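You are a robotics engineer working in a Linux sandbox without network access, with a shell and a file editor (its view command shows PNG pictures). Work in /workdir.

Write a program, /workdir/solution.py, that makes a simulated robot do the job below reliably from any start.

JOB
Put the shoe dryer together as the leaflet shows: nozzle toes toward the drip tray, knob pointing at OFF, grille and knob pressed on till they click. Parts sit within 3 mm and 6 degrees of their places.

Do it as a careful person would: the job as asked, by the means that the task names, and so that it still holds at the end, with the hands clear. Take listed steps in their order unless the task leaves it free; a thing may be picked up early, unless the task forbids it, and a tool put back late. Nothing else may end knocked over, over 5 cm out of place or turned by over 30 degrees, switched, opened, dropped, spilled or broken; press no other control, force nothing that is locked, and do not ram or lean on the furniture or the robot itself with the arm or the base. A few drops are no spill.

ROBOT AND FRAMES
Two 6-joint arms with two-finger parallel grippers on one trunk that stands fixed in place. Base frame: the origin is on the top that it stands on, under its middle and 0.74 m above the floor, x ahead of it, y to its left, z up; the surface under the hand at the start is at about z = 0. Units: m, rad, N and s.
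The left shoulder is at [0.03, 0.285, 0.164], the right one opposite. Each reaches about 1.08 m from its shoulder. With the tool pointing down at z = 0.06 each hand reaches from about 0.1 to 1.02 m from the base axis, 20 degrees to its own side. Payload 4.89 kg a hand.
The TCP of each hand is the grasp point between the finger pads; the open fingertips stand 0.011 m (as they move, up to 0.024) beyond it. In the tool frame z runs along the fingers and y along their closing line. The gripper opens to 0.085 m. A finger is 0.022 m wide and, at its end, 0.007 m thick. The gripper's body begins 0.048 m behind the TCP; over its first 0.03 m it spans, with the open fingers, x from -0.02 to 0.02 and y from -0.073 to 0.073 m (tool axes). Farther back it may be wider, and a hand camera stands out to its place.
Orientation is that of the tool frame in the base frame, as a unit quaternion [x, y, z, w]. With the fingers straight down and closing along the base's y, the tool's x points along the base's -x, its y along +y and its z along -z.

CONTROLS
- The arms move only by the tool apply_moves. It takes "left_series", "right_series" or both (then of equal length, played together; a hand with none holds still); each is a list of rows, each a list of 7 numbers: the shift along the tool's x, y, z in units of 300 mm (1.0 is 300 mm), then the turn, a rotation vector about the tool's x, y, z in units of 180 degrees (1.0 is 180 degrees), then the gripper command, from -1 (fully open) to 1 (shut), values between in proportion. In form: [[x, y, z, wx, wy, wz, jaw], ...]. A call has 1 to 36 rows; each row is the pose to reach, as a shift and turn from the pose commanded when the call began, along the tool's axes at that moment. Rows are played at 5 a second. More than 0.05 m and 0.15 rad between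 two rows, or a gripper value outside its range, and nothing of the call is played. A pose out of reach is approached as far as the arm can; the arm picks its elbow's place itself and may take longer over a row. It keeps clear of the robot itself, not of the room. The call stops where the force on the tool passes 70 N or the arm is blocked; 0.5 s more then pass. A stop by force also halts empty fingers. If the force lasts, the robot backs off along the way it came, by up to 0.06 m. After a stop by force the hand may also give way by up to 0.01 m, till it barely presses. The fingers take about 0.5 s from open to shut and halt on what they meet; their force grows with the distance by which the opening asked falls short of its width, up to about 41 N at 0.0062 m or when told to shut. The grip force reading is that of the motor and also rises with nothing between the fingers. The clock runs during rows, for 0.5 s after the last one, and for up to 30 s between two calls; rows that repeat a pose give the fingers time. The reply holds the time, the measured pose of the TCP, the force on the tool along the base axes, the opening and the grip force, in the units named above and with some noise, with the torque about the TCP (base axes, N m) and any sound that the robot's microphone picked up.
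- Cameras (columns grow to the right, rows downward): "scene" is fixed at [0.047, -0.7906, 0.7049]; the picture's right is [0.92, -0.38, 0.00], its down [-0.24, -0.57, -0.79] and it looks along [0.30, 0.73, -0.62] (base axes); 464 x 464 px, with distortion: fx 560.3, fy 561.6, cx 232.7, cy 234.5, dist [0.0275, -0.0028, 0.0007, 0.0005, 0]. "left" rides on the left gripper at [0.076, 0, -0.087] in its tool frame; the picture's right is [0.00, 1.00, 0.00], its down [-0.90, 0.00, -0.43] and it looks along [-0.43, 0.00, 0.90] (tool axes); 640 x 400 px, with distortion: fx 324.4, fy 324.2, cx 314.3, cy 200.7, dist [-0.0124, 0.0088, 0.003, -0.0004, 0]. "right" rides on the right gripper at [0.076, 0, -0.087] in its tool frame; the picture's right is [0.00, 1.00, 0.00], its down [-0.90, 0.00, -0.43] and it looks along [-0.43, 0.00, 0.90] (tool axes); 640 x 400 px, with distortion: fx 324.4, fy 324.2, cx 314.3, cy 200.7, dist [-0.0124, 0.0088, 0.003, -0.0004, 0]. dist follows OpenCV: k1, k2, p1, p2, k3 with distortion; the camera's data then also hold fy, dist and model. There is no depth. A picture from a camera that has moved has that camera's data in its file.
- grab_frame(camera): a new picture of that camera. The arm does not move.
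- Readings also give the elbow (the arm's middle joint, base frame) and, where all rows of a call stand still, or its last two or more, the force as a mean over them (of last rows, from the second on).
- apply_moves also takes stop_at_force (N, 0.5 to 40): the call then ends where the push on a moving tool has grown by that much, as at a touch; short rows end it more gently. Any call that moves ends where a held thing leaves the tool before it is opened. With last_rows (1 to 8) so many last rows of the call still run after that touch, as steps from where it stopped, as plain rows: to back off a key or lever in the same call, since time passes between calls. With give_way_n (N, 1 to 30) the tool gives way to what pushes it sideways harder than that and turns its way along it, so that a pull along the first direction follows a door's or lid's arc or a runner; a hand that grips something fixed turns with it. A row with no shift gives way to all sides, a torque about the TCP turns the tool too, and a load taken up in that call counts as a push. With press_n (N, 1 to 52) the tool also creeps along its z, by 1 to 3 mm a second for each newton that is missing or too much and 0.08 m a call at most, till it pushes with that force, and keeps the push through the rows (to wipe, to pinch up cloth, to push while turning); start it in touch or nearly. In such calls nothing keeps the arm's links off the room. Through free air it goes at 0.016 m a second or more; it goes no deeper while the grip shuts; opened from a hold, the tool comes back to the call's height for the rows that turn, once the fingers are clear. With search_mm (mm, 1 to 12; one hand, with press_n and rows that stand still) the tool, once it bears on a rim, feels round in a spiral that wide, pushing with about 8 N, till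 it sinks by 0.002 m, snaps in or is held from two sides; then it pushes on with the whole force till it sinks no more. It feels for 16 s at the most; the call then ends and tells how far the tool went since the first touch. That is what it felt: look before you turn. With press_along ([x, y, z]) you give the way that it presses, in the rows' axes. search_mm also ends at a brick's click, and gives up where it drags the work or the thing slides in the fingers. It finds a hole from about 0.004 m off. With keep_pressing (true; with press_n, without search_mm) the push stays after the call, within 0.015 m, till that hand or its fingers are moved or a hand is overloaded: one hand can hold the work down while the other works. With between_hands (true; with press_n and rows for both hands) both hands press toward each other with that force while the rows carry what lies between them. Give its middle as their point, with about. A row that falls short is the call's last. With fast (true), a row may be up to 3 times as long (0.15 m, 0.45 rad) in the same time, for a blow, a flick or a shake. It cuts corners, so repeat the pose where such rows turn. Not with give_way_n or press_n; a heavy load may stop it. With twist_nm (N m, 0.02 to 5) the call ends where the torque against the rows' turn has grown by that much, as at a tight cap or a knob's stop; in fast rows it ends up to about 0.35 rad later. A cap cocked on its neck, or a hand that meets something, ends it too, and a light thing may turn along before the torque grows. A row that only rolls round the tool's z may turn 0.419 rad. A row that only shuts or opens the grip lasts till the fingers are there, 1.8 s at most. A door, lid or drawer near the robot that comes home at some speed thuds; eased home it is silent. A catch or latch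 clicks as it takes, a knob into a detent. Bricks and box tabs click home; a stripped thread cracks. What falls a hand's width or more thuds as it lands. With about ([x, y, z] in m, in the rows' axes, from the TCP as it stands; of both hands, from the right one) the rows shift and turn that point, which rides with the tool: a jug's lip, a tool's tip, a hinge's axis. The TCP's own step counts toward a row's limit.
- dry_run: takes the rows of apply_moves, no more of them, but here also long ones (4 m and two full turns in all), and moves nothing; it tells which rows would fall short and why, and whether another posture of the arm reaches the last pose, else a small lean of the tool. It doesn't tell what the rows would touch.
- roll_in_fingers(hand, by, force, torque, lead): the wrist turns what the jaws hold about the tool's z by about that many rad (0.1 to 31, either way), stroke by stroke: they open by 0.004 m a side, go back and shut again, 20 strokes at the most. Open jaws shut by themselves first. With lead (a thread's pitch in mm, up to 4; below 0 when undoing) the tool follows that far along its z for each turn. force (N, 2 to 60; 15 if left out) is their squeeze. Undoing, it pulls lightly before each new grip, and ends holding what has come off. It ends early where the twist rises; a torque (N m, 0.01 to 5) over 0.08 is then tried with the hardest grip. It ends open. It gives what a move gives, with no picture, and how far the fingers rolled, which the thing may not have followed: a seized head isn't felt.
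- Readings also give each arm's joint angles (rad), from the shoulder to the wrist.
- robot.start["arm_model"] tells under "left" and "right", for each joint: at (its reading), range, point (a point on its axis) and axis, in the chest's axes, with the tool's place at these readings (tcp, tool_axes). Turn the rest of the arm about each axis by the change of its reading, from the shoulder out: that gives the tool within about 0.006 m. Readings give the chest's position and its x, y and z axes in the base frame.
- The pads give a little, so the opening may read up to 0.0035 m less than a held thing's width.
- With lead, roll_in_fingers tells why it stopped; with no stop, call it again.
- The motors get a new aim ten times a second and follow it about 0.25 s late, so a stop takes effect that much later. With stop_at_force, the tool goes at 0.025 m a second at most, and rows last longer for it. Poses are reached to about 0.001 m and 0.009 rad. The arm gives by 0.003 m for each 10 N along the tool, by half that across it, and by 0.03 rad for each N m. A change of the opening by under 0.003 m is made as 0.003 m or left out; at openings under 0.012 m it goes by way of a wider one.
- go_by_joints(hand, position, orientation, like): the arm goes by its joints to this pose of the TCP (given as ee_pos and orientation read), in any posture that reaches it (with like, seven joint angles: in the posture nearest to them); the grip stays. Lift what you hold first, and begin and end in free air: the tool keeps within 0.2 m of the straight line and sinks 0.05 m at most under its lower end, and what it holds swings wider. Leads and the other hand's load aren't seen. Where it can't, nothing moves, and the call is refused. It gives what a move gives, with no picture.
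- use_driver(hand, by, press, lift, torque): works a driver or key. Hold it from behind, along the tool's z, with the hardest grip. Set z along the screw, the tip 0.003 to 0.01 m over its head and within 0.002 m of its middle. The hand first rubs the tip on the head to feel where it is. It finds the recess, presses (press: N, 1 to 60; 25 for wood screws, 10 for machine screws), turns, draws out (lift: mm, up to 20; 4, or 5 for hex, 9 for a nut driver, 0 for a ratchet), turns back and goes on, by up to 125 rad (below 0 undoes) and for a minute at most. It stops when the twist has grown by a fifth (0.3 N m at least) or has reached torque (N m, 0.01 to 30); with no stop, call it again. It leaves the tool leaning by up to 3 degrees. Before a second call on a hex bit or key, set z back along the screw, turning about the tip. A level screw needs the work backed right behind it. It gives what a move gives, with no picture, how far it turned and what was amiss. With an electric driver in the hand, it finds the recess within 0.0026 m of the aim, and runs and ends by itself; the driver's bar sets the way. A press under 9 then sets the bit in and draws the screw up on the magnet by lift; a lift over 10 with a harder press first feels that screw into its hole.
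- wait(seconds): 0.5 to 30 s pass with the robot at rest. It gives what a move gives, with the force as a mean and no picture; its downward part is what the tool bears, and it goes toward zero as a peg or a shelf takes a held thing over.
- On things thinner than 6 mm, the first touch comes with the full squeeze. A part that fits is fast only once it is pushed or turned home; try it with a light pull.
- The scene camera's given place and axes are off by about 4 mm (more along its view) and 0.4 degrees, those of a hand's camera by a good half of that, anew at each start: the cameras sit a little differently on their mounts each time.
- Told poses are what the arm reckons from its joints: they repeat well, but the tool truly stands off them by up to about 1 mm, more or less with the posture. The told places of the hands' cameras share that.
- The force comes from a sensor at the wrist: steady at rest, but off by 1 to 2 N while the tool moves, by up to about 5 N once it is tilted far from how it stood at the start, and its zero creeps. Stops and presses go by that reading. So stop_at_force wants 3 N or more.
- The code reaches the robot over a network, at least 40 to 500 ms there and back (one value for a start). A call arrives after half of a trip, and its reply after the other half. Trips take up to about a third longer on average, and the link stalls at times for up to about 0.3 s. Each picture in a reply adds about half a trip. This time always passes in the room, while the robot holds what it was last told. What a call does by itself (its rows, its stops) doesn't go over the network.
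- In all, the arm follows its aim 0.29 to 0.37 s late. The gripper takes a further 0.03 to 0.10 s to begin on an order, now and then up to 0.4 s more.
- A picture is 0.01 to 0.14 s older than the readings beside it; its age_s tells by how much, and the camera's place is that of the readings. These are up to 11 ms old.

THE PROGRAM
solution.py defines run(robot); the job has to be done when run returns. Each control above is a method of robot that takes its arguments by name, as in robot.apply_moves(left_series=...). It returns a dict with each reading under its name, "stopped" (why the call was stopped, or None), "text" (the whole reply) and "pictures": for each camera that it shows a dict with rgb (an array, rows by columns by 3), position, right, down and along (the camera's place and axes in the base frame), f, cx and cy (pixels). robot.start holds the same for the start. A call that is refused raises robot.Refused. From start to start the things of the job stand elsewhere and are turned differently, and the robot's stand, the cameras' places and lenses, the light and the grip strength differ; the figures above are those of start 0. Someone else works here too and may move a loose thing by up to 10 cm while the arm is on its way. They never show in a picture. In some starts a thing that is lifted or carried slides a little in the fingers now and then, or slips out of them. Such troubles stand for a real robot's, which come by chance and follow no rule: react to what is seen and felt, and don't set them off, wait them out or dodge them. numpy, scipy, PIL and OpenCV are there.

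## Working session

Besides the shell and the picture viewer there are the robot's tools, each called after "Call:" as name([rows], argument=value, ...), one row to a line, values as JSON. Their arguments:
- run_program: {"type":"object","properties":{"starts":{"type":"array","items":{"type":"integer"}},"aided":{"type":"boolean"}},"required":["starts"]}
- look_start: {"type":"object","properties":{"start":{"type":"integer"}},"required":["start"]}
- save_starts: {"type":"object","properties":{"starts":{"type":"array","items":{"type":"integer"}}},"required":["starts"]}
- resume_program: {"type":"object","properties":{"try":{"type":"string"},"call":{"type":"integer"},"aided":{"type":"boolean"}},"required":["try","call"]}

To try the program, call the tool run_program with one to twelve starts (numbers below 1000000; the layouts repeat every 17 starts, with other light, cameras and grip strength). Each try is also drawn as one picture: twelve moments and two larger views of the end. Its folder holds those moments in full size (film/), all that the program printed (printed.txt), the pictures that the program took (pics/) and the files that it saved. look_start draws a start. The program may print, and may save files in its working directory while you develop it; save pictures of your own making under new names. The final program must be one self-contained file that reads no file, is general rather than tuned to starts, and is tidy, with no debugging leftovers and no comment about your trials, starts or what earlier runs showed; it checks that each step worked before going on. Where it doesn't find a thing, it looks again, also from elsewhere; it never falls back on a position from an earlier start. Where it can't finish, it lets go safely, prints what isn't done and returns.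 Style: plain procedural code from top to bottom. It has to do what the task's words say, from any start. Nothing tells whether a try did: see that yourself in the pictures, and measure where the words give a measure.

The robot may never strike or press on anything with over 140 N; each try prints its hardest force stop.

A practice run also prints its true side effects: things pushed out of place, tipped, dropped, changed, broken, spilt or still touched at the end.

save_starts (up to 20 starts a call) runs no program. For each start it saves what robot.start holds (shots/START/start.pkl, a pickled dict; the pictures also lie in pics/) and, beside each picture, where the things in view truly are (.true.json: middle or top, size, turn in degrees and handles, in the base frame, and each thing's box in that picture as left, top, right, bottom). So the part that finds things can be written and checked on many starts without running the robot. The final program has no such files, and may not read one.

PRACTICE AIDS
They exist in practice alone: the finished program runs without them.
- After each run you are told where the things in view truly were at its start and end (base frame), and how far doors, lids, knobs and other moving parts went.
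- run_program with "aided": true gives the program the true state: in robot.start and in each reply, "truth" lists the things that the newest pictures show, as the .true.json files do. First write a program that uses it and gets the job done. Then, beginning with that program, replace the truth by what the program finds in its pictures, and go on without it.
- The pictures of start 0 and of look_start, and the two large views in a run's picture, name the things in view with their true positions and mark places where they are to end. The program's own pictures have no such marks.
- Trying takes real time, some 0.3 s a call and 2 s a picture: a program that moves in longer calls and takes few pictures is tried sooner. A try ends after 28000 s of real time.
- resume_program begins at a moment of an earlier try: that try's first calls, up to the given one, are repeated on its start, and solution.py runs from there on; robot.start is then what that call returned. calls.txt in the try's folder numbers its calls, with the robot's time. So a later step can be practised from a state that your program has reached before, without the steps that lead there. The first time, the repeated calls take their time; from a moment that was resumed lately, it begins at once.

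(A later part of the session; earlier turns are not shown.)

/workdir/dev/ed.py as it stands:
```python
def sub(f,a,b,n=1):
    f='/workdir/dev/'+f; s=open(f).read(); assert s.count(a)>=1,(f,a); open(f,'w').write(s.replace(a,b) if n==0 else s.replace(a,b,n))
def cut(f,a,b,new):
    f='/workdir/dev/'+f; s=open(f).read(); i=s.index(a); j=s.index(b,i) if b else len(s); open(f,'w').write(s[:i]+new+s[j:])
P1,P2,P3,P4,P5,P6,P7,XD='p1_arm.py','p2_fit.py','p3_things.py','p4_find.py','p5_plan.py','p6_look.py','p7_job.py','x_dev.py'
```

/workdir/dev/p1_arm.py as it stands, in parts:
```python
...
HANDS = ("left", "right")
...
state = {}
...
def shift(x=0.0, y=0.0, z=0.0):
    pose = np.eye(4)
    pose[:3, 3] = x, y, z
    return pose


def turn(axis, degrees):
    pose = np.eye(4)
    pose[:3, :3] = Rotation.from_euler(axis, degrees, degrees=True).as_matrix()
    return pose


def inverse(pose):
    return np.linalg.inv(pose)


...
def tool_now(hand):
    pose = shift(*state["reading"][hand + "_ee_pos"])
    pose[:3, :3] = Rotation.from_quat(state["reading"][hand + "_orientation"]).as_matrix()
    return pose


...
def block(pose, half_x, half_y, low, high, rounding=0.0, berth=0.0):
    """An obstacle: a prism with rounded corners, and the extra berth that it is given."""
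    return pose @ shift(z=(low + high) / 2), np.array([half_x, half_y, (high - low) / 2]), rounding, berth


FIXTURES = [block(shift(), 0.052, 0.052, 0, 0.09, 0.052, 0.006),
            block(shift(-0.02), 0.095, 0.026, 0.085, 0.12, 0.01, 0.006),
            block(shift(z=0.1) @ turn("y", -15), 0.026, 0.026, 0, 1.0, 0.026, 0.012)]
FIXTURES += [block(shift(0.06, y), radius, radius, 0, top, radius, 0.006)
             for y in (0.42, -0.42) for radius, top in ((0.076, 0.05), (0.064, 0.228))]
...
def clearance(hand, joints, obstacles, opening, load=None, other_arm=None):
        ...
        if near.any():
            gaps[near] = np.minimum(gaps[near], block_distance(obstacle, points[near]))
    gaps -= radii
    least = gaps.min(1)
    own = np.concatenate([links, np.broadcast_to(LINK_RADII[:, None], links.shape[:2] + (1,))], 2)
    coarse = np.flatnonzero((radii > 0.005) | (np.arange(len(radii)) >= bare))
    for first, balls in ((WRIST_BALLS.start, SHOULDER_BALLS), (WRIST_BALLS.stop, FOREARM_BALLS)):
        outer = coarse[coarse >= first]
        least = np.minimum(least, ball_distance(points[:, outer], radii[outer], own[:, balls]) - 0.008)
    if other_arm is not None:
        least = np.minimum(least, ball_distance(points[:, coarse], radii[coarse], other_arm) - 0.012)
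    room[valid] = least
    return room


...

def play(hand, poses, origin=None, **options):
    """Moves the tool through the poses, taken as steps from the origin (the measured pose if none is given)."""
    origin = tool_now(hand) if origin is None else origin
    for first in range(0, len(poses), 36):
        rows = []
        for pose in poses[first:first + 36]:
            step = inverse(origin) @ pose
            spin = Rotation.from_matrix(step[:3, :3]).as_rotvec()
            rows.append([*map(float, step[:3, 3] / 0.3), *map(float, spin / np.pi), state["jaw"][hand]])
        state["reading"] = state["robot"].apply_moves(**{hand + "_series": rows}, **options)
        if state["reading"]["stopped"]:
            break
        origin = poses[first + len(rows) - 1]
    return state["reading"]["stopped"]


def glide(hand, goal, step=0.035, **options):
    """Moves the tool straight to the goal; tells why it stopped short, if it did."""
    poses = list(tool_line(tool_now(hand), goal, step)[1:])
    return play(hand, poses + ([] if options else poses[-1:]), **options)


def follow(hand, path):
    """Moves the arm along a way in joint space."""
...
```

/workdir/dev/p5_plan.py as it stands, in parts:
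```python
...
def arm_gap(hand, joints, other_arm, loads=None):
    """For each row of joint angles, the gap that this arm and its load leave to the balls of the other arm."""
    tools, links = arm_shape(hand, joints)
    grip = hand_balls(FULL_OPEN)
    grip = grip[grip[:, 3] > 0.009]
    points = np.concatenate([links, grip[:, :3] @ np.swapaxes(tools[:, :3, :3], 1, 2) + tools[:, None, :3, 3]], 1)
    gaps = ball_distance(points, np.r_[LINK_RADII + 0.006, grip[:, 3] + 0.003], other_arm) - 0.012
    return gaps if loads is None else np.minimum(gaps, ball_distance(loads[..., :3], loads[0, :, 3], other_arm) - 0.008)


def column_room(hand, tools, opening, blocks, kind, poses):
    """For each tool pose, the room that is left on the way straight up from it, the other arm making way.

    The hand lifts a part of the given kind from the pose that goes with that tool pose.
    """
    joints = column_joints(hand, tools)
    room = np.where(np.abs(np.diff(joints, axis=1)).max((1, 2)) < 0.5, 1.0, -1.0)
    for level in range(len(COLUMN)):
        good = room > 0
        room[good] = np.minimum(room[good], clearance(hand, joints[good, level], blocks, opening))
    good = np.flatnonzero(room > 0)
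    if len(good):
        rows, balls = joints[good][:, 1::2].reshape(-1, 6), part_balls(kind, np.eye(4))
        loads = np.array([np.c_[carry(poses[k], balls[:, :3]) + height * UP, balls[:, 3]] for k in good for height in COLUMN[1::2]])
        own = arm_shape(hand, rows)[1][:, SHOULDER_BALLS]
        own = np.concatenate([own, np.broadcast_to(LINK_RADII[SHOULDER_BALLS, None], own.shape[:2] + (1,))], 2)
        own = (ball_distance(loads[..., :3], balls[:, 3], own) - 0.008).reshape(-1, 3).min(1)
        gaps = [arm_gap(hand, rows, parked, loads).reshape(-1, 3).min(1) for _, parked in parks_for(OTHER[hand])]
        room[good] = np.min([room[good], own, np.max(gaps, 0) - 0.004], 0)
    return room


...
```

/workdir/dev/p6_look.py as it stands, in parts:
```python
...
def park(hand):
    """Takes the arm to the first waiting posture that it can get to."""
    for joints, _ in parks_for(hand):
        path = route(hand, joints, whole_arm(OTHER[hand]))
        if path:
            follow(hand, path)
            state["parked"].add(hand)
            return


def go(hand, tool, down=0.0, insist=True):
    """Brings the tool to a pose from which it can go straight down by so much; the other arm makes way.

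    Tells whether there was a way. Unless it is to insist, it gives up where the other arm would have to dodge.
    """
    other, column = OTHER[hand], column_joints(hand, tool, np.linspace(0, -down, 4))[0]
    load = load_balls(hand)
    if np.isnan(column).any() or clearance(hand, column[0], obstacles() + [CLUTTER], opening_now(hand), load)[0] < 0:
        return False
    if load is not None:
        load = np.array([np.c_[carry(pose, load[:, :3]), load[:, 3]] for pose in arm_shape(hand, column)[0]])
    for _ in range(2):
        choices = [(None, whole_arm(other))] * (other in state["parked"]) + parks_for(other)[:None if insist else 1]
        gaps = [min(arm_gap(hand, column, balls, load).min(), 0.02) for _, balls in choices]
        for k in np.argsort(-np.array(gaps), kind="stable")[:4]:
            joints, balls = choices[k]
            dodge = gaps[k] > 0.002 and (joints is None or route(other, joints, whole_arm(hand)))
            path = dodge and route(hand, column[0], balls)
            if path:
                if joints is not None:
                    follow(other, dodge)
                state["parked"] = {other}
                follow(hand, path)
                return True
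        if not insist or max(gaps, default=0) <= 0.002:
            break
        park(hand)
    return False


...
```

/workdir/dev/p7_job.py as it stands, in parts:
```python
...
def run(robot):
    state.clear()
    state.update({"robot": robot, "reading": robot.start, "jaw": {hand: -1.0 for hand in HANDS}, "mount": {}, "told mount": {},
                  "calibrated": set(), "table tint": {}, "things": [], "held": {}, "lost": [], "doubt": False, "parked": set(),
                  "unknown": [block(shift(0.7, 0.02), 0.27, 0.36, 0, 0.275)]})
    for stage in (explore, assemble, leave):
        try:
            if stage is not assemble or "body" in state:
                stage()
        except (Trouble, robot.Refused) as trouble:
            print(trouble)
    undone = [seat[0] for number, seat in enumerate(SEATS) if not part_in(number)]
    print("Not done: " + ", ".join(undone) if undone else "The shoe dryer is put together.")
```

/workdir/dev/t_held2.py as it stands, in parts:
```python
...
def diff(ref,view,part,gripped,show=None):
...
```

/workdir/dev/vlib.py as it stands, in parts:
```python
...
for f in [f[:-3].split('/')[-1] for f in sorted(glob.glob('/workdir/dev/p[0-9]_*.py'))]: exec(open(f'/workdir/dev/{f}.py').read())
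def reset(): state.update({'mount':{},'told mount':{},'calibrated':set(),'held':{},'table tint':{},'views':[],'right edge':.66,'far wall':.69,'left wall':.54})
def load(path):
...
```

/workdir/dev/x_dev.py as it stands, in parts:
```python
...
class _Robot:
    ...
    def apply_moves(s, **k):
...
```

```bash
cd /workdir && export OMP_NUM_THREADS=1 OPENBLAS_NUM_THREADS=1 && python3 - <<'E'
exec(open('dev/ed.py').read())
sub(P1,'''FIXTURES = [block(shift(), 0.052, 0.052, 0, 0.09, 0.052, 0.006),
            block(shift(-0.02), 0.095, 0.026, 0.085, 0.12, 0.01, 0.006),
            block(shift(z=0.1) @ turn("y", -15), 0.026, 0.026, 0, 1.0, 0.026, 0.012)]
FIXTURES += [block(shift(0.06, y), radius, radius, 0, top, radius, 0.006)''','''FIXTURES = [block(shift(), 0.052, 0.052, 0, 0.09, 0.052, 0.008),
            block(shift(-0.02), 0.095, 0.026, 0.085, 0.12, 0.01, 0.008),
            block(shift(z=0.1) @ turn("y", -15), 0.026, 0.026, 0, 1.0, 0.026, 0.02)]
FIXTURES += [block(shift(0.06, y), radius, radius, 0, top, radius, 0.014)''')
sub(P1,"own[:, balls]) - 0.008)","own[:, balls]) - 0.016)")
sub(P1,"other_arm) - 0.012)","other_arm) - 0.021)")
sub(P5,"grip[:, 3] + 0.003], other_arm) - 0.012","grip[:, 3] + 0.003], other_arm) - 0.021")
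sub(P5,'''    room = np.where(np.abs(np.diff(joints, axis=1)).max((1, 2)) < 0.5, 1.0, -1.0)
''','''    room = np.where(np.abs(np.diff(joints, axis=1)).max((1, 2)) < 0.5, 1.0, -1.0)
    for balked in state["balks"][hand]:
        room[np.abs((np.array(tools) - balked) * [1, 1, 1, 25]).max((1, 2)) < 0.5] = -1.0
''')
sub(P6,'''                follow(hand, path)
                return True
''','''                follow(hand, path)
                return not down or can_sink(hand, down)
''')
sub(P6,'''def go(hand''','''def can_sink(hand, down):
    """Asks the robot whether the tool can go straight down by so much; if not, that pose is left out from now on."""
    tool = tool_now(hand)
    rows = rows_for(hand, [shift(z=-depth) @ tool for depth in np.linspace(0, down, 9)], tool)
    if "fall short" in state["robot"].dry_run(**{hand + "_series": rows})["text"]:
        state["balks"][hand].append(shift(z=-down) @ tool)
        return False
    return True


def go(hand''')
cut(P1,'def play(','def glide(','''def rows_for(hand, poses, origin):
    """The robot's rows that lead from the origin through the poses."""
    steps = [inverse(origin) @ pose for pose in poses]
    return [np.r_[step[:3, 3] / 0.3, Rotation.from_matrix(step[:3, :3]).as_rotvec() / np.pi, state["jaw"][hand]].tolist()
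            for step in steps]


def play(hand, poses, origin=None, **options):
    """Moves the tool through the poses, taken as steps from the origin (the measured pose if none is given)."""
    origin = tool_now(hand) if origin is None else origin
    for first in range(0, len(poses), 36):
        rows = rows_for(hand, poses[first:first + 36], origin)
        state["reading"] = state["robot"].apply_moves(**{hand + "_series": rows}, **options)
        if state["reading"]["stopped"]:
            break
        origin = poses[first + len(rows) - 1]
    return state["reading"]["stopped"]


''')
sub(P7,'"parked": set(),\n                  "unknown"','"parked": set(),\n                  "balks": {hand: [] for hand in HANDS}, "unknown"')
sub('vlib.py',"'held':{},","'held':{},'balks':{'left':[],'right':[]},")
E
(python3 dev/t_plan2.py 0 1 2 3 4 5 6 7 8 > /tmp/a.txt &  python3 dev/t_plan2.py 9 10 11 12 13 14 15 16 > /tmp/b.txt; wait; cat /tmp/a.txt /tmp/b.txt)
```

```text
0 fi:l35 wh:l36 kn:r34 gr:l35 tr:r32 tu:r35 tu:r35 tu:l34 [move tube [0.07 0.12] r tilt15 w0.052 ->[0.12 0.11] 0.4s] tu:r34 no:r36 no:r34 1.4s
1 fi:r30 wh:r35 [move knob [ 0.2  -0.38] r tilt30 w0.031 ->[ 0.39 -0.45] 0.4s] kn:r32 gr:l36 tr:r33 tu:r36 tu:r35 tu:r35 tu:l35 no:r35 no:r33 1.7s
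2 fi:l21n wh:r37 [move knob [ 0.21 -0.42] l tilt-15 w0.031 ->[ 0.45 -0.4 ] 0.3s] kn:r32 [move grille [ 0.12 -0.29] l tilt-15 w0.018 ->[ 0.51 -0.4 ] 0.5s] gr:r37 tr:r34 tu:l35 tu:l28w tu:r33 [move tube [0.15 0.32] r tilt-15 w0.036 ->[0.3 0.2] 0.3s] tu:r35 no:r34 no:r33 1.9s
3 fi:l35 [move wheel [ 0.08 -0.28] r tilt30 w0.016 ->[ 0.54 -0.37] 0.4s] wh:r37 [move knob [ 0.18 -0.37] r tilt45 w0.031 ->[ 0.36 -0.55] 0.3s] kn:r33 gr:l35 tr:r33 tu:r35 tu:l35 tu:r34 tu:l36 no:r36 no:r33 1.8s
4 [move filter [0.18 0.38] r tilt-15 w0.014 ->[0.54 0.32] 0.3s] fi:l36 wh:l37 kn:r31 [move grille [ 0.23 -0.42] r tilt-30 w0.018 ->[ 0.36 -0.55] 0.4s] gr:r35 tr:r34 tu:r36 tu:l36 tu:r35 tu:r32 no:r36 no:r34 2.1s
5 fi:l36 wh:r36 kn:r32 gr:l36 tr:r34 tu:r36 tu:l35 tu:l30w tu:l30w no:r36 no:r34 1.6s
6 fi:l35 [move wheel [ 0.04 -0.28] r tilt30 w0.016 ->[ 0.45 -0.4 ] 0.4s] wh:r36 kn:r30 gr:l35 tr:r35 tu:r35 tu:l35 tu:r35 tu:r33 no:r34 no:l35 1.8s
7 fi:l36 wh:l36 [move knob [ 0.24 -0.51] r tilt15 w0.031 ->[ 0.36 -0.55] 0.3s] kn:r31 [move grille [ 0.2  -0.41] r tilt30 w0.018 ->[ 0.45 -0.55] 0.4s] gr:r36 tr:r32 tu:r36 tu:l35 tu:r35 tu:r33 no:r36 no:r33 2.0s
8 fi:l35 wh:l36 kn:r34 gr:l26 tr:r34 tu:l35 tu:l35 tu:r35 tu:r34 no:l34 no:r36 1.3s
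9 [move filter [0.02 0.2 ] r tilt-30 w0.014 ->[0.36 0.51] 0.3s] fi:l35 wh:r35 kn:l32 gr:l35 tr:r32 tu:l35 tu:l36 tu:l34 tu:l34 no:r34 no:r32 1.6s
10 fi:r35 wh:l36 kn:r33 gr:l35 tr:r29 tu:r36 tu:l36 tu:r34 tu:l27w no:r35 no:r32 1.0s
11 [move filter [0.06 0.26] r tilt-45 w0.0695 ->[0.36 0.41] 0.2s] fi:r31 [move wheel [ 0.16 -0.51] r tilt-30 w0.016 ->[ 0.36 -0.55] 0.3s] wh:r35 kn:l32 gr:l26 tr:r35 tu:r35 tu:r35 tu:r35 tu:r34 no:r34 no:r34 1.6s
12 [move filter [0.14 0.22] r tilt0 w0.0535 ->[ 0.39 -0.19] 1.1s] [move filter [ 0.39 -0.19] r tilt-30 w0.0695 ->[ 0.42 -0.19] 0.2s] fi:r35 wh:r29 kn:r33 gr:l35 tr:r32 tu:r36 tu:l35 tu:l34 tu:r24 no:r35 no:r32 2.5s
13 fi:l36 wh:l36 kn:l32 gr:r36 tr:r32 tu:l36 tu:l36 tu:r30w tu:l26 no:r35 no:r33 1.4s
14 fi:r35 wh:l36 [move knob [ 0.26 -0.46] r tilt15 w0.031 ->[ 0.39 -0.46] 0.4s] kn:r32 gr:l27 tr:r34 tu:l36 tu:l36 tu:r35 tu:r33 no:r34 no:r33 1.7s
15 fi:l35 wh:l36 kn:l29 gr:l32 tr:r34 tu:r36 tu:l35 tu:r36 tu:l35 no:r36 no:r34 1.4s
16 fi:l35 wh:l36 kn:l33 gr:l37 tr:r29 tu:l35 tu:l35 tu:l33 [move tube [0.03 0.16] r tilt15 w0.036 ->[0.15 0.09] 0.4s] tu:l35 no:r35 no:r33 1.6s
```

```bash
cd /workdir && cat dev/p2_fit.py; grep -h "  grip \| take " runs/014_start*/log.txt | awk '/ take /{k=$4=="take"?$5:$4; for(i=1;i<6;i++) if($i=="take") k=$(i+1)} /  grip /{for(i=1;i<NF;i++) if($i=="sup") print k,$(i+1),$(i+3)}' | sort | awk '{a[$1]=a[$1]" "$2"/"$3} END{for(k in a) print k,a[k]}'
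```

```text
# ---------------------------------------------------------------- shape models

TONES = {"dark": (-0.33, -0.33, -0.33), "light": (0.33, 0.33, 0.33), "pale": (-0.6, 0.0, 1.0),
         "slate": (-1.4, 0.0, 0.9), "blue": (-0.7, 0.0, 0.7), "red": (0.7, -0.7, 0.0), "green": (-1.1, 0.8, -0.05), "any": (0.0, 0.0, 0.0)}


def ring(half_x, half_y, z, rounding=0.0, x=0.0, y=0.0, facets=4):
    """A rounded rectangle, counterclockwise seen from above."""
    points = []
    for corner, (sx, sy) in enumerate(((1, 1), (-1, 1), (-1, -1), (1, -1))):
        for angle in np.linspace(0, np.pi / 2, facets + 1 if rounding else 1) + corner * np.pi / 2:
            points.append((x + sx * (half_x - rounding) + rounding * np.cos(angle),
                           y + sy * (half_y - rounding) + rounding * np.sin(angle), z))
    return np.array(points)


def circle(radius, z, x=0.0, y=0.0, facets=36):
    angles = np.arange(facets) * 2 * np.pi / facets
    return np.c_[x + radius * np.cos(angles), y + radius * np.sin(angles), np.full(facets, z)]


def prism(lower, top, tone, creases=False):
    return lower, np.c_[lower[:, :2], np.full(len(lower), top)], tone, creases


def build_model(solids, marks=()):
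    """Solids are convex (lower ring, upper ring, tone, whether the upper rim shows as a crease).

    Marks are (ring, tone) on upward faces. The model lists their edges, each with the normals
    of the two faces that meet in it, and the planes that bound each solid.
    """
    edges, hulls = [], []
    for index, (lower, upper, tone, creases) in enumerate(solids):
        lower_next, upper_next = np.roll(lower, -1, 0), np.roll(upper, -1, 0)
        sides = unit(np.cross(upper_next - lower, upper - lower_next))
        caps = unit(np.array([-np.cross(lower, lower_next).sum(0), np.cross(upper, upper_next).sum(0)]))
        normals = np.r_[sides, caps]
        hulls.append(np.c_[normals, (np.r_[lower, upper] @ normals.T).max(0)])
        for k in range(len(lower)):
            edges += [(lower[k], lower_next[k], sides[k], caps[0], TONES[tone], (index, 0, 0)),
                      (upper[k], upper_next[k], sides[k], caps[1], TONES[tone], (index, creases, 0)),
                      (lower[k], upper[k], sides[k], sides[k - 1], TONES[tone], (index, 0, 0))]
    for points, tone in marks:
        for a, b in zip(points, np.roll(points, -1, 0)):
            edges.append((a, b, unit(np.cross(b - a, UP)), UP, TONES[tone], (-1, 0, 1)))
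    model = dict(zip(("from", "to", "side", "cap", "tone", "role"), np.array(edges, float).transpose(1, 0, 2)))
    width = max(len(hull) for hull in hulls)
    model["hulls"] = np.array([np.r_[hull, np.repeat(hull[:1], width - len(hull), 0)] for hull in hulls])
    model["solid tones"] = np.array([TONES[solid[2]] for solid in solids])
    model["rings"] = [np.r_[solid[0], solid[1]] for solid in solids]
    model["corners"] = np.concatenate(model["rings"])
    model["middle"] = (model["corners"].min(0) + model["corners"].max(0)) / 2
    model["half"] = np.ptp(model["corners"], axis=0) / 2
    return model


def pierce(model, eye, points):
    """Where the rays from the eye (at 0) to the points (at 1) enter each solid; inf where they miss it."""
    hulls = model["hulls"]
    slope = np.tensordot(points - eye, hulls[..., :3], (1, 2))
    slope[np.abs(slope) < 1e-12] = 1e-12
    reach = (hulls[..., 3] - hulls[..., :3] @ eye) / slope
    enter = np.where(slope < 0, reach, 0).max(-1)
    return np.where(enter < np.where(slope > 0, reach, np.inf).min(-1), enter, np.inf)


def outline(model, eye, spacing):
    """Points on the model's edges that show from the eye: place, direction, outward way, tone and edge number."""
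    ray = eye - (model["from"] + model["to"]) / 2
    side, cap = (model["side"] * ray).sum(1) > 0, (model["cap"] * ray).sum(1) > 0
    owner, crease, mark = model["role"].T
    chosen = np.flatnonzero(np.where(mark > 0, cap, (side != cap) | (side & cap & (crease > 0))))
    ends = np.cumsum(np.linalg.norm(model["to"][chosen] - model["from"][chosen], axis=1))
    stations = np.arange(spacing / 2, ends[-1], spacing)
    slot = np.searchsorted(ends, stations)
    edge = chosen[slot]
    direction = unit(model["to"][edge] - model["from"][edge])
    points = model["to"][edge] - direction * (ends[slot] - stations)[:, None]
    across = unit(np.cross(direction, points - eye))
    outward = model["side"][edge] + model["cap"][edge] * (side != cap)[edge, None] * (mark[edge, None] == 0)
    outward = across * np.sign((across * outward).sum(1))[:, None]
    enter = pierce(model, eye, points + 0.0005 * outward)
    rim = ((side != cap) & (mark == 0))[edge]
    alike = (model["tone"][edge, None] == model["solid tones"]).all(-1) & rim[:, None]
    foreign = owner[edge, None] != np.arange(len(model["hulls"]))
    keep = ~(foreign & ((enter < 0.99) | (alike & np.isfinite(enter)))).any(1)
    tones = model["tone"][edge] * (rim | (mark[edge] > 0))[:, None]
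    return points[keep], direction[keep], outward[keep], tones[keep], edge[keep]


# ---------------------------------------------------------------- pictures

def camera_pose(view):
    return view["tool"] @ state["mount"][view["hand"]]


def project(view, points, camera=None):
    """Pixels and depths of points."""
    camera = camera_pose(view) if camera is None else camera
    local = (points - camera[:3, 3]) @ camera[:3, :3]
    depth = local[..., 2]
    x, y = np.moveaxis(np.clip(local[..., :2] / np.maximum(depth, 1e-3)[..., None], -3, 3), -1, 0)
    k1, k2, p1, p2, k3 = view["dist"]
    r2 = np.minimum(x * x + y * y, 2.0)
    gain = 1 + r2 * (k1 + r2 * (k2 + r2 * k3))
    u = x * gain + 2 * p1 * x * y + p2 * (r2 + 2 * x * x)
    v = y * gain + p1 * (r2 + 2 * y * y) + 2 * p2 * x * y
    return np.stack([u * view["f"] + view["cx"], v * view["fy"] + view["cy"]], -1), depth


def sample(image, pixels):
    """The image's values at a two-dimensional array of pixel places."""
    return cv2.remap(image, pixels.astype(np.float32), None, cv2.INTER_LINEAR, borderMode=cv2.BORDER_REPLICATE)


def in_sight(view, points, others=()):
    """Which points lie in the picture with neither the robot nor one of the other things in front of them."""
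    pixels, depth = project(view, points)
    rows, columns = view["cover"].shape
    u, v = np.moveaxis(np.round(pixels).astype(int), -1, 0)
    clear = (u > 3) & (v > 3) & (u < columns - 4) & (v < rows - 4) & (depth > 0.02)
    clear &= depth < view["cover"][np.clip(v, 0, rows - 1), np.clip(u, 0, columns - 1)]
    clear[clear] = ~hidden(camera_pose(view)[:3, 3], points[clear], [*others, *view["load"]])
    return clear


def hidden(eye, points, others):
    """Which points have one of the things between them and the eye."""
    covered = np.zeros(len(points), bool)
    rays = unit(points - eye)
    for thing in others:
        model, back = MODELS[thing["kind"]], inverse(thing["pose"])
        towards = carry(thing["pose"], model["middle"]) - eye
        near = np.flatnonzero(towards @ towards - (rays @ towards) ** 2 < model["half"] @ model["half"])
        if len(near):
            covered[near] |= (pierce(model, carry(back, eye), carry(back, points[near])) < 0.99).any(1)
    return covered


def finger_shapes(opening):
    """Corner points of convex pieces that cover the fingers, in the tool frame."""
    half, tip = opening / 2, tip_reach(opening)
    pieces = []
    for side in (1, -1):
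        for wide, inner, outer, back, front in ((0.0115, 0.0, 0.008, 0.04, 0.0), (0.01, 0.006, 0.016, 0.05, 0.006),
                                                (0.015, 0.004, 0.036, 0.06, 0.036), (0.021, -0.004, 0.045, 0.075, 0.043)):
            pieces.append(np.array([(x, side * (half + y), tip - z)
                                    for x in (-wide, wide) for y in (inner, outer) for z in (back, front)]))
    return pieces


def make_view(hand, picture):
    """A picture with its camera's data, the tool's pose and the depth at which the robot covers each pixel."""
    told = shift(*picture["position"])
    told[:3, :3] = Rotation.from_matrix(np.array([picture[k] for k in ("right", "down", "along")]).T).as_matrix()
    if hand not in state["told mount"]:
        state["told mount"][hand] = state["mount"][hand] = inverse(tool_now(hand)) @ told
    view = {key: picture[key] for key in ("f", "fy", "cx", "cy", "dist")}
    view.update(hand=hand, tool=tool_now(hand), opening=opening_now(hand), load=[])
    view["tool"][:3, :3] = told[:3, :3] @ state["told mount"][hand][:3, :3].T
    view["image"] = cv2.GaussianBlur(np.asarray(picture["rgb"], np.float32), (0, 0), 0.6)
    cover = np.full(view["image"].shape[:2], np.inf, np.float32)
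    mast = [(-0.27 * z, 0, 0.1 + z, 0.026) for z in np.arange(0, 0.8, 0.025)]
    mast += [(x, 0, 0.103, 0.03) for x in np.arange(-0.1, 0.07, 0.02)] + [(0, 0, z, 0.053) for z in (0.015, 0.06)]
    feet = [(0.06, y, z, 0.066 if z else 0.076) for y in (0.42, -0.42) for z in np.arange(7) * 0.03]
    balls = np.r_[mast, feet, whole_arm(hand)[:WRIST_BALLS.start], whole_arm(OTHER[hand])]
    shell = unit(np.array([(x, y, z) for x in (-1, 0, 1) for y in (-1, 0, 1) for z in (-1, 0, 1) if x or y or z]))
    pixels, depths = project(view, balls[:, None, :3] + 1.05 * balls[:, 3:, None] * shell)
    for k in np.argsort(-depths.mean(1)):
        if depths[k].min() > 0.02:
            cv2.fillConvexPoly(cover, cv2.convexHull(pixels[k].astype(np.int32)), float(depths[k].min()))
    fingers = np.zeros(cover.shape, np.uint8)
    for piece in finger_shapes(view["opening"]):
        pixels = project(view, carry(view["tool"], piece))[0]
        cv2.fillConvexPoly(fingers, cv2.convexHull(np.round(pixels).astype(np.int32)), 1)
    rim = 7 if hand in state["calibrated"] else 25
    cover[cv2.dilate(fingers, np.ones((rim, rim), np.uint8)) > 0] = 0
    view["cover"] = cover
    return view


def take_view(hand):
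    view = make_view(hand, state["robot"].grab_frame(camera=hand)["pictures"][hand])
    held = state["held"].get(hand)
    if held:
        view["load"] = [{"kind": held["kind"], "pose": view["tool"] @ held["in hand"]}]
    return view


# ---------------------------------------------------------------- fitting models to edges

def edge_profiles(view, model, pose, others, span):
    """For each visible edge point, how well an edge of the right tone shows at each offset across it."""
    camera = camera_pose(view)
    eye = carry(inverse(pose), camera[:3, 3])
    distance = np.linalg.norm(eye - model["middle"])
    spacing = max(2.5 * distance / view["f"], np.linalg.norm(model["half"]) / 45)
    local, direction, outward, tones, edge = outline(model, eye, spacing)
    points = carry(pose, local)
    keep = np.ones(len(points), bool) if others is None else in_sight(view, points, others)
    found = {"all": len(points), "points": points[keep], "local": local[keep], "edge": edge[keep]}
    if keep.sum() < 6:
        return None
    points, tones = points[keep], tones[keep]
    pixels, depth = project(view, points)
    tangent = unit(project(view, points + 1e-4 * direction[keep] @ pose[:3, :3].T)[0] - pixels)
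    normal = tangent[:, ::-1] * [1, -1]
    away = project(view, points + 1e-4 * outward[keep] @ pose[:3, :3].T)[0] - pixels
    normal *= np.where((normal * away).sum(1) < 0, -1, 1)[:, None]
    offsets = np.arange(-span - 2, span + 2.1, 0.5)
    line = pixels[:, None] + offsets[:, None] * normal[:, None]
    colours = sum(sample(view["image"], line + k * tangent[:, None]) for k in (-1.2, 0, 1.2)) / 3
    steep = np.linalg.norm(colours[:, 5:-3] - colours[:, 3:-5], axis=-1)
    logs = np.log(colours + 8)
    tone = np.einsum("nsc,nc->ns", logs[:, :-8] - logs[:, 8:], tones)
    tone = np.where(tones.any(1)[:, None], tone, 0.5 * np.linalg.norm(logs[:, :-8] - logs[:, 8:], axis=-1))
    before, here, after = steep[:, :-2], steep[:, 1:-1], steep[:, 2:]
    peak = (here > before) & (here >= after)
    found["offsets"] = offsets[5:-5] + 0.25 * (before - after) / np.minimum(before - 2 * here + after, -1e-6) * peak
    found["sharp"] = peak * np.clip(here / 4 - 0.4, 0, 1)
    toned = np.clip(tone[:, 1:-1] / 0.12 - 0.25, 0, 1)
    found["merit"] = found["sharp"] * toned * np.sqrt(here / (here.max(1, keepdims=True) + 1e-6))
    scaled = (pixels - [view["cx"], view["cy"]]) / view["f"]
    pull = np.c_[normal, -(normal * scaled).sum(1)] @ camera[:3, :3].T * (view["f"] / depth)[:, None]
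    found.update(pixels=pixels, normal=normal, slope=np.c_[pull, np.cross(points - pose[:3, 3], pull)])
    return found


def fit_model(views, model, pose, spread, others=(), spans=(7, 4, 3), anchor=None):
    """Moves the model onto the edges in the views.

    spread is how far (shifts and turns, base axes) the pose may be from the anchor, by default the
    given pose. The result has the pose, the share of the visible edge points that lie on an edge
    (support), the share of the points that are visible (seen), and the pose's information matrix.
    """
    anchor = pose if anchor is None else anchor
    prior = np.diag(1 / np.square(spread)) if np.ndim(spread) == 1 else np.linalg.inv(spread)
    result = {"pose": pose, "support": 0.0, "seen": 0.0, "information": np.zeros((6, 6)), "each": [None] * len(views)}
    for span in spans:
        profiles = [edge_profiles(view, model, pose, others, span) for view in views]
        used = [found for found in profiles if found]
        if not used:
            return result
        offsets, merit, slope = (np.concatenate([found[key] for found in used]) for key in ("offsets", "merit", "slope"))
        rows, step, lag = np.arange(len(slope)), np.zeros(6), difference(pose, anchor)
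        for width in np.geomspace(0.6 * span, max(0.6, 0.15 * span), 7):
            miss = offsets - (slope @ step)[:, None]
            best = np.argmax(merit / (1 + (miss / width) ** 2), 1)
            miss = miss[rows, best]
            weight = merit[rows, best] / (1 + (miss / width) ** 2) ** 2
            information = slope.T @ (slope * weight[:, None]) / max(width, 0.8) ** 2
            pull = slope.T @ (weight * miss) / max(width, 0.8) ** 2
            step += np.linalg.solve(information + prior, pull - prior @ (lag + step))
        pose = nudged(pose, step)
    good = (np.abs(miss) < 1.3) & (merit[rows, best] > 0.25)
    cuts = np.cumsum([len(found["slope"]) for found in used])[:-1]
    for found, hits, place, share in zip(used, *(np.split(x, cuts) for x in (good, offsets[rows, best], weight))):
        found.update(good=hits, place=place, weight=share)
    result.update(pose=pose, support=good.mean(), information=information, each=profiles,
                  seen=max(len(found["slope"]) / found["all"] for found in used))
    return result

wheel  0.81/0.58 0.90/0.50 0.91/0.50 0.94/0.51 0.96/0.51 0.96/0.59 0.98/0.51
grille  0.78/0.60 0.91/0.61 0.93/0.60
tube  0.31/0.53 0.62/0.51 0.63/0.53 0.64/0.54 0.69/0.53 0.69/0.54 0.72/0.54 0.75/0.53 0.75/0.59 0.78/0.53 0.84/0.54 0.84/0.61
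knob  0.59/1.00 0.95/1.00 0.97/1.00 1.00/1.00 1.00/1.00
filter  0.71/0.59 0.93/0.45 0.93/0.59 0.94/0.59 0.95/0.59
nozzle  0.38/0.57 0.66/0.56 0.85/0.57 0.91/0.43 0.91/0.44
tray  0.56/0.31 0.70/0.31 0.89/0.31
```

```bash
cd /workdir && cat dev/p4_find.py
```

```text
# ---------------------------------------------------------------- finding things

CELL = 0.005
LAYERS = np.array([0.003, 0.009, 0.018, 0.034, 0.052, 0.072, 0.09])
VOXELS = np.stack(np.meshgrid(LAYERS, np.arange(-0.08, 0.8, CELL), np.arange(-0.7, 0.72, CELL), indexing="ij"), -1)[..., [1, 2, 0]]
COLOURS = ("grey", "dark", "blue", "red", "green", "not table")
STANDING = (0.006, 0.006, 1e-6, 1e-6, 1e-6, 0.2)
TOPPLED = (0.006, 0.006, 0.0003, 0.01, 0.01, 0.2)


def ramp(values, low, high):
    return np.clip((values - low) / (high - low), 0, 1)


def colour_classes(view):
    """How well each pixel fits each colour class, judged against the colour of the table top."""
    if "classes" not in view:
        logs = np.log(view["image"] + 8)
        tints = logs @ np.array([[1 / 3, -1, -0.5], [1 / 3, 0, 1], [1 / 3, 1, -0.5]], np.float32)
        ground = VOXELS[0, 8:118:2, 45:245:2].reshape(-1, 3)
        ground = ground[in_sight(view, ground)]
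        if len(ground) > 200 or view["hand"] not in state["table tint"]:
            top = sample(tints, project(view, ground)[0][None])[0]
            top = top[np.abs(top[:, 2] - np.median(top[:, 2])) < 0.06]
            state["table tint"][view["hand"]] = np.median(top[top[:, 1] < np.percentile(top[:, 1], 20) + 0.06], 0)
        bright, blue, green = np.moveaxis(tints - state["table tint"][view["hand"]], -1, 0)
        plain = ramp(blue, 0.55, 0.45) * ramp(np.abs(green), 0.17, 0.11)
        grey = plain * np.maximum(ramp(blue, 0.06, 0.13), ramp(bright, -0.65, -0.95))
        dark = grey * ramp(bright, 0.05, -0.25)
        view["classes"] = np.stack([
            grey, dark, ramp(blue, 0.42, 0.58), ramp(green, -0.13, -0.22) * ramp(blue, 0.1, -0.1),
            np.maximum(ramp(green, 0.08, 0.2), 0.15 * dark), 1 - plain + grey], -1).astype(np.float16)
    return view["classes"]


def colours_at(views, points, others=()):
    """The mean fit to each colour class of the pixels on which the points show, and in how many views they show."""
    total, count = np.zeros((len(points), len(COLOURS)), np.float32), np.zeros(len(points), np.float32)
    for view in views:
        seen = np.flatnonzero(in_sight(view, points, others))
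        u, v = np.round(project(view, points[seen])[0]).astype(int).T
        total[seen] += colour_classes(view)[v, u]
        count[seen] += 1
    return total / (count[:, None] + 0.2), count


def measure_table(views, others):
    """Sets the limits of the work space at the dark gaps along the table's edges, where these show."""
    for name, way, first, margin in (("left wall", (0, 1), 0.48, 0.003), ("far wall", (1, 0), 0.6, 0.003),
                                     ("right edge", (0, -1), 0.42, 0.0)):
        across = np.arange(first, first + 0.3, 0.002)
        along = np.arange(-0.1, 0.68, 0.01) if way[1] else np.arange(-0.5, 0.55, 0.01)
        points = across[:, None, None] * np.r_[way, 0] + along[:, None] * np.abs(np.r_[way[::-1], 0])
        drops, seen = 0, 0
        for view in views:
            shown = in_sight(view, points.reshape(-1, 3), others).reshape(points.shape[:2])
            shown = shown[:-3] & shown[3:]
            light = np.log(sample(view["image"], project(view, points)[0]).mean(-1) + 8)
            drops, seen = drops + (shown * np.clip(light[:-3] - light[3:], -0.6, 0.6)).sum(1), seen + shown.sum(1)
        drops = drops / (seen + 15)
        if drops.max() > 0.15:
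            state[name] = across[np.argmax(drops > 0.75 * drops.max())] + 0.003 + margin


def colour_votes(views, others):
    """For each colour class, its share in the views of each voxel over the table."""
    x, y = VOXELS[..., 0], VOXELS[..., 1]
    inside = (x < state["far wall"]) & (y < state["left wall"]) & (y > -state["right edge"])
    votes = np.zeros(inside.shape + (len(COLOURS) + 1,), np.float32)
    colours, count = colours_at(views, VOXELS[inside], others)
    votes[inside] = np.c_[colours, 0.3 + 0.7 * (count > 0)]
    return {name: np.ascontiguousarray(votes[..., k]) for k, name in enumerate(COLOURS + ("seen",))}


def likely_poses(votes, kind, up):
    """(score, pose) wherever the thing's colour fills its shape and ends around it."""
    colour, period, _ = KINDS[kind]
    rest = resting(kind, up)
    size = np.linalg.norm(MODELS[kind]["half"])
    cells = np.arange(-int(size / CELL) - 4, int(size / CELL) + 5) * CELL
    points = np.stack(np.meshgrid(LAYERS, cells, cells, indexing="ij"), -1)[..., [1, 2, 0]]
    yaws = np.arange(0, (period if abs(up[2]) == 1 else 360) or 1, 6 if size > 0.1 else 15)
    scores = []
    for yaw in yaws:
        distance = model_distance(kind, turn("z", yaw) @ rest, points)
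        inside = distance < 0.001
        around = (distance > 0.005) & (distance < 0.017) & inside.any((1, 2))[:, None, None]
        around = np.float32(0.6 * around / around.sum())
        pairs = [*zip(votes[colour], np.float32(inside / inside.sum()) - around), (votes["seen"][0], around.sum(0))]
        scores.append(sum(cv2.filter2D(layer, -1, kernel, borderType=cv2.BORDER_CONSTANT)
                          for layer, kernel in pairs if kernel.any()) - 0.6)
    scores = np.array(scores)
    peaks = (scores == maximum_filter(scores, (3, 7, 7), mode="wrap")) & (scores > 0.15)
    return [(scores[k, i, j], shift(*VOXELS[0, i, j, :2]) @ turn("z", yaws[k]) @ rest) for k, i, j in np.argwhere(peaks)]


def aim_pointer(views, pose, others):
    """The knob's pose, turned about its axis so that its pointer lies along the light line on its top."""
    angles = np.arange(0, 360, 4)
    line = [(0, y, 0.0197) for y in (0.005, 0.008, 0.011)]
    points = np.array([carry(pose @ turn("z", angle), line) for angle in angles])
    light = np.zeros(len(angles))
    for view in views:
        if in_sight(view, points.reshape(-1, 3), others).all():
            values = np.log(sample(view["image"], project(view, points)[0]).mean(-1) + 8).mean(1)
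            light += (values - np.median(values)) / np.linalg.norm(camera_pose(view)[:3, 3] - pose[:3, 3]) ** 2
    pose = pose @ turn("z", angles[np.argmax(light)])
    fit = fit_model(views, POINTER, pose, (0.001, 0.001, 1e-6, 1e-6, 1e-6, 0.2), others, (5, 3, 3))
    return pose @ turn("z", heading(inverse(pose) @ fit["pose"]) * (fit["support"] > 0.7))


def fit_thing(views, kind, pose, others, spans=(10, 6, 3), spread=None):
    """Fits a thing near the pose; the result's worth also counts whether the thing's colour fills its outline."""
    model = MODELS[kind]
    spread = spread or (TOPPLED if kind == "nozzle" and not is_upright(pose) else STANDING)
    views = [view for view in views if in_sight(view, carry(pose, model["corners"][::3])).any()]
    fit = fit_model(views, model, pose, spread, others, spans)
    if kind == "knob" and is_upright(pose):
        fit = fit_model(views, model, aim_pointer(views, fit["pose"], others), (*spread[:5], 1e-6), others, (3, 3))
    core = np.concatenate([0.8 * corners[::2] + 0.2 * corners.mean(0) for corners in model["rings"]])
    colours, count = colours_at(views, carry(fit["pose"], core), others)
    filled = colours[:, COLOURS.index(KINDS[kind][0])] @ count / max(count.sum(), 1)
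    fit["worth"] = fit["support"] * ramp(filled, 0.08, 0.25) * ramp(fit["seen"], 0.15, 0.55)
    return fit


def overlaps(thing, things):
    core = np.concatenate([0.6 * corners[::2] + 0.4 * corners.mean(0) for corners in MODELS[thing["kind"]]["rings"]])
    core = np.r_[carry(thing["pose"], core), [middle(thing)]]
    return (any(model_distance(other["kind"], other["pose"], core).min() < -0.001 for other in things)
            or any(block_distance(fixture, core).min() < -0.008 for fixture in FIXTURES))


def best_fit(views, kind, pose, others, thorough):
    """The best of several fits that start at and around the pose."""
    best = fit_thing(views, kind, pose, others)
    if thorough or 0.2 < best["worth"] < 0.7:
        steps = (0, -0.014, 0.014) if thorough else (0,)
        yaws = ((0, -0.45, 0.45, -0.9, 0.9) if thorough else (0, -0.45, 0.45)) if KINDS[kind][1] or not is_upright(pose) else (0,)
        starts = [nudged(pose, np.array([x, y, 0, 0, 0, yaw])) for x in steps for y in steps for yaw in yaws]
        best = max([best] + [fit_thing(views, kind, start, others, (16, 10, 6, 3)) for start in starts], key=lambda fit: fit["worth"])
    if 0.2 < best["worth"] < 0.85:
        starts = [shift(x, y) @ best["pose"] for x, y in ((0.006, 0), (-0.006, 0), (0, 0.006), (0, -0.006))]
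        best = max([best] + [fit_thing(views, kind, start, others, (6, 4, 3)) for start in starts], key=lambda fit: fit["worth"])
    return {"kind": kind, "pose": best["pose"], "worth": best["worth"]}


def detect(views, votes, kind, wanted, known, least):
    """Up to the wanted number of things of a kind, besides the known things.

    Upright ones are tried first, then toppled ones, then the best hints once more and thoroughly.
    """
    found, fits, ups = [], [], KINDS[kind][2]
    hints = {up: likely_poses(votes, kind, up) for up in ups[:1]}
    for tried, most, enough, thorough in ((ups[:1], 5 + 3 * wanted, max(least, 0.8), False),
                                          (ups[1:], 1 + 3 * wanted + 2 * len(ups), least, False), (ups, 1 + wanted, least, True)):
        hints.update({up: likely_poses(votes, kind, up) for up in tried if up not in hints})
        for _, pose in sorted((hint for up in tried for hint in hints[up]), key=lambda hint: -hint[0]):
            if most and len(found) < wanted and not overlaps({"kind": kind, "pose": pose}, known + found):
                most -= 1
                fits.append(best_fit(views, kind, pose, known + found, thorough))
                if fits[-1]["worth"] > 0.88 and not overlaps(fits[-1], known + found):
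                    found.append(fits[-1])
        for fit in sorted(fits, key=lambda fit: -fit["worth"]):
            if len(found) < wanted and fit["worth"] > enough and not overlaps(fit, known + found):
                found.append(fit)
        if len(found) == wanted:
            break
    return found


def detect_leaflet(views, body, least):
    """The leaflet, if the views show it, found by the straight foot of its board."""
    hints = sorted(likely_poses(colour_votes(views, [body]), "leaflet foot", (0, 0, 1)), key=lambda hint: -hint[0])
    fits = [fit_thing(views, "leaflet", pose @ shift(x), [body]) for _, pose in hints[:8] for x in np.arange(-0.04, 0.05, 0.02)]
    found = [{"kind": "leaflet", "pose": fit["pose"], "worth": fit["support"] * ramp(fit["seen"], 0.1, 0.25)} for fit in fits]
    return sorted((one for one in found if one["worth"] > least), key=lambda one: -one["worth"])[:1]


# ---------------------------------------------------------------- calibrating the hand cameras

PAD_FRAME = np.array([[0, 0, 1, 0], [0, -1, 0, 0], [1, 0, 0, 0], [0, 0, 0, 1.0]])
PADS = build_model([prism(ring(0.0171, 0.0025, 0.0112, x=-0.0094, y=y), 0.0113, "pale") for y in (0.0467, -0.0467)])


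def fit_pads(views):
    """A view of the open fingers against a blurred background, and the pads' pose as it shows them."""
    still = dict(views[0], image=np.median([view["image"] for view in views], 0))
    starts = [still["tool"] @ shift(x, y, z) @ PAD_FRAME for x in (-0.003, 0, 0.003) for y in (-0.003, 0, 0.003)
              for z in (-0.003, 0, 0.003)]
    fits = [fit_model([still], PADS, start, [0.003] * 3 + [0.006] * 3, None, (8, 4, 3)) for start in starts]
    return still, max(fits, key=lambda fit: fit["support"])["pose"]


def calibrate(hand, views, body, others):
    """Corrects the camera's place on the hand, from views of the body and of the open finger pads.

    Gives the body's pose as this camera now sees it, and how well the views agree with it.
    """
    still, pads = fit_pads(views)
    pads = inverse(camera_pose(still)) @ pads
    for spans in ((12, 7, 4, 3), (4, 3)):
        mount = state["mount"][hand]
        normal = np.diag(1 / np.square([0.003] * 3 + [0.005] * 3 + [0.01, 0.01, 0.03]))
        pull = -normal @ np.r_[difference(mount, state["told mount"][hand]), 0, 0, 0]
        sightings = [(view, body, fit_model([view], MODELS["body"], body, [0.004] * 3 + [0.015] * 3, others, spans),
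                      [4e-4, 4e-4, 5e-4, 0.004, 0.004, 0.001]) for view in views]
        sightings.append((still, still["tool"] @ PAD_FRAME,
                          fit_model([still], PADS, camera_pose(still) @ pads, [0.003] * 3 + [0.006] * 3, None, (3, 3)),
                          [1e-4] * 3 + [0.008] * 3))
        for view, pose, fit, noise in sightings:
            if fit["support"] > 0.65 and fit["seen"] > 0.4:
                axes, lever = view["tool"][:3, :3], pose[:3, 3] - camera_pose(view)[:3, 3]
                slope = np.zeros((6, 9))
                slope[:3, :3] = slope[3:, 3:6] = -axes
                slope[:3, 3:6] = -np.cross(axes.T, lever).T
                slope[[0, 1, 5], [6, 7, 8]] = view is not still
                weight = np.linalg.inv(np.linalg.inv(fit["information"] + np.eye(6)) + np.diag(np.square(noise)))
                normal += slope.T @ weight @ slope
                pull += slope.T @ weight @ difference(fit["pose"], pose)
        step = np.linalg.solve(normal, pull)
        state["mount"][hand] = nudged(mount, step[:6])
        body = nudged(body, np.array([step[6], step[7], 0, 0, 0, step[8]]))
    return body, fit_model(views, MODELS["body"], body, STANDING, others, (3,))["support"]
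```

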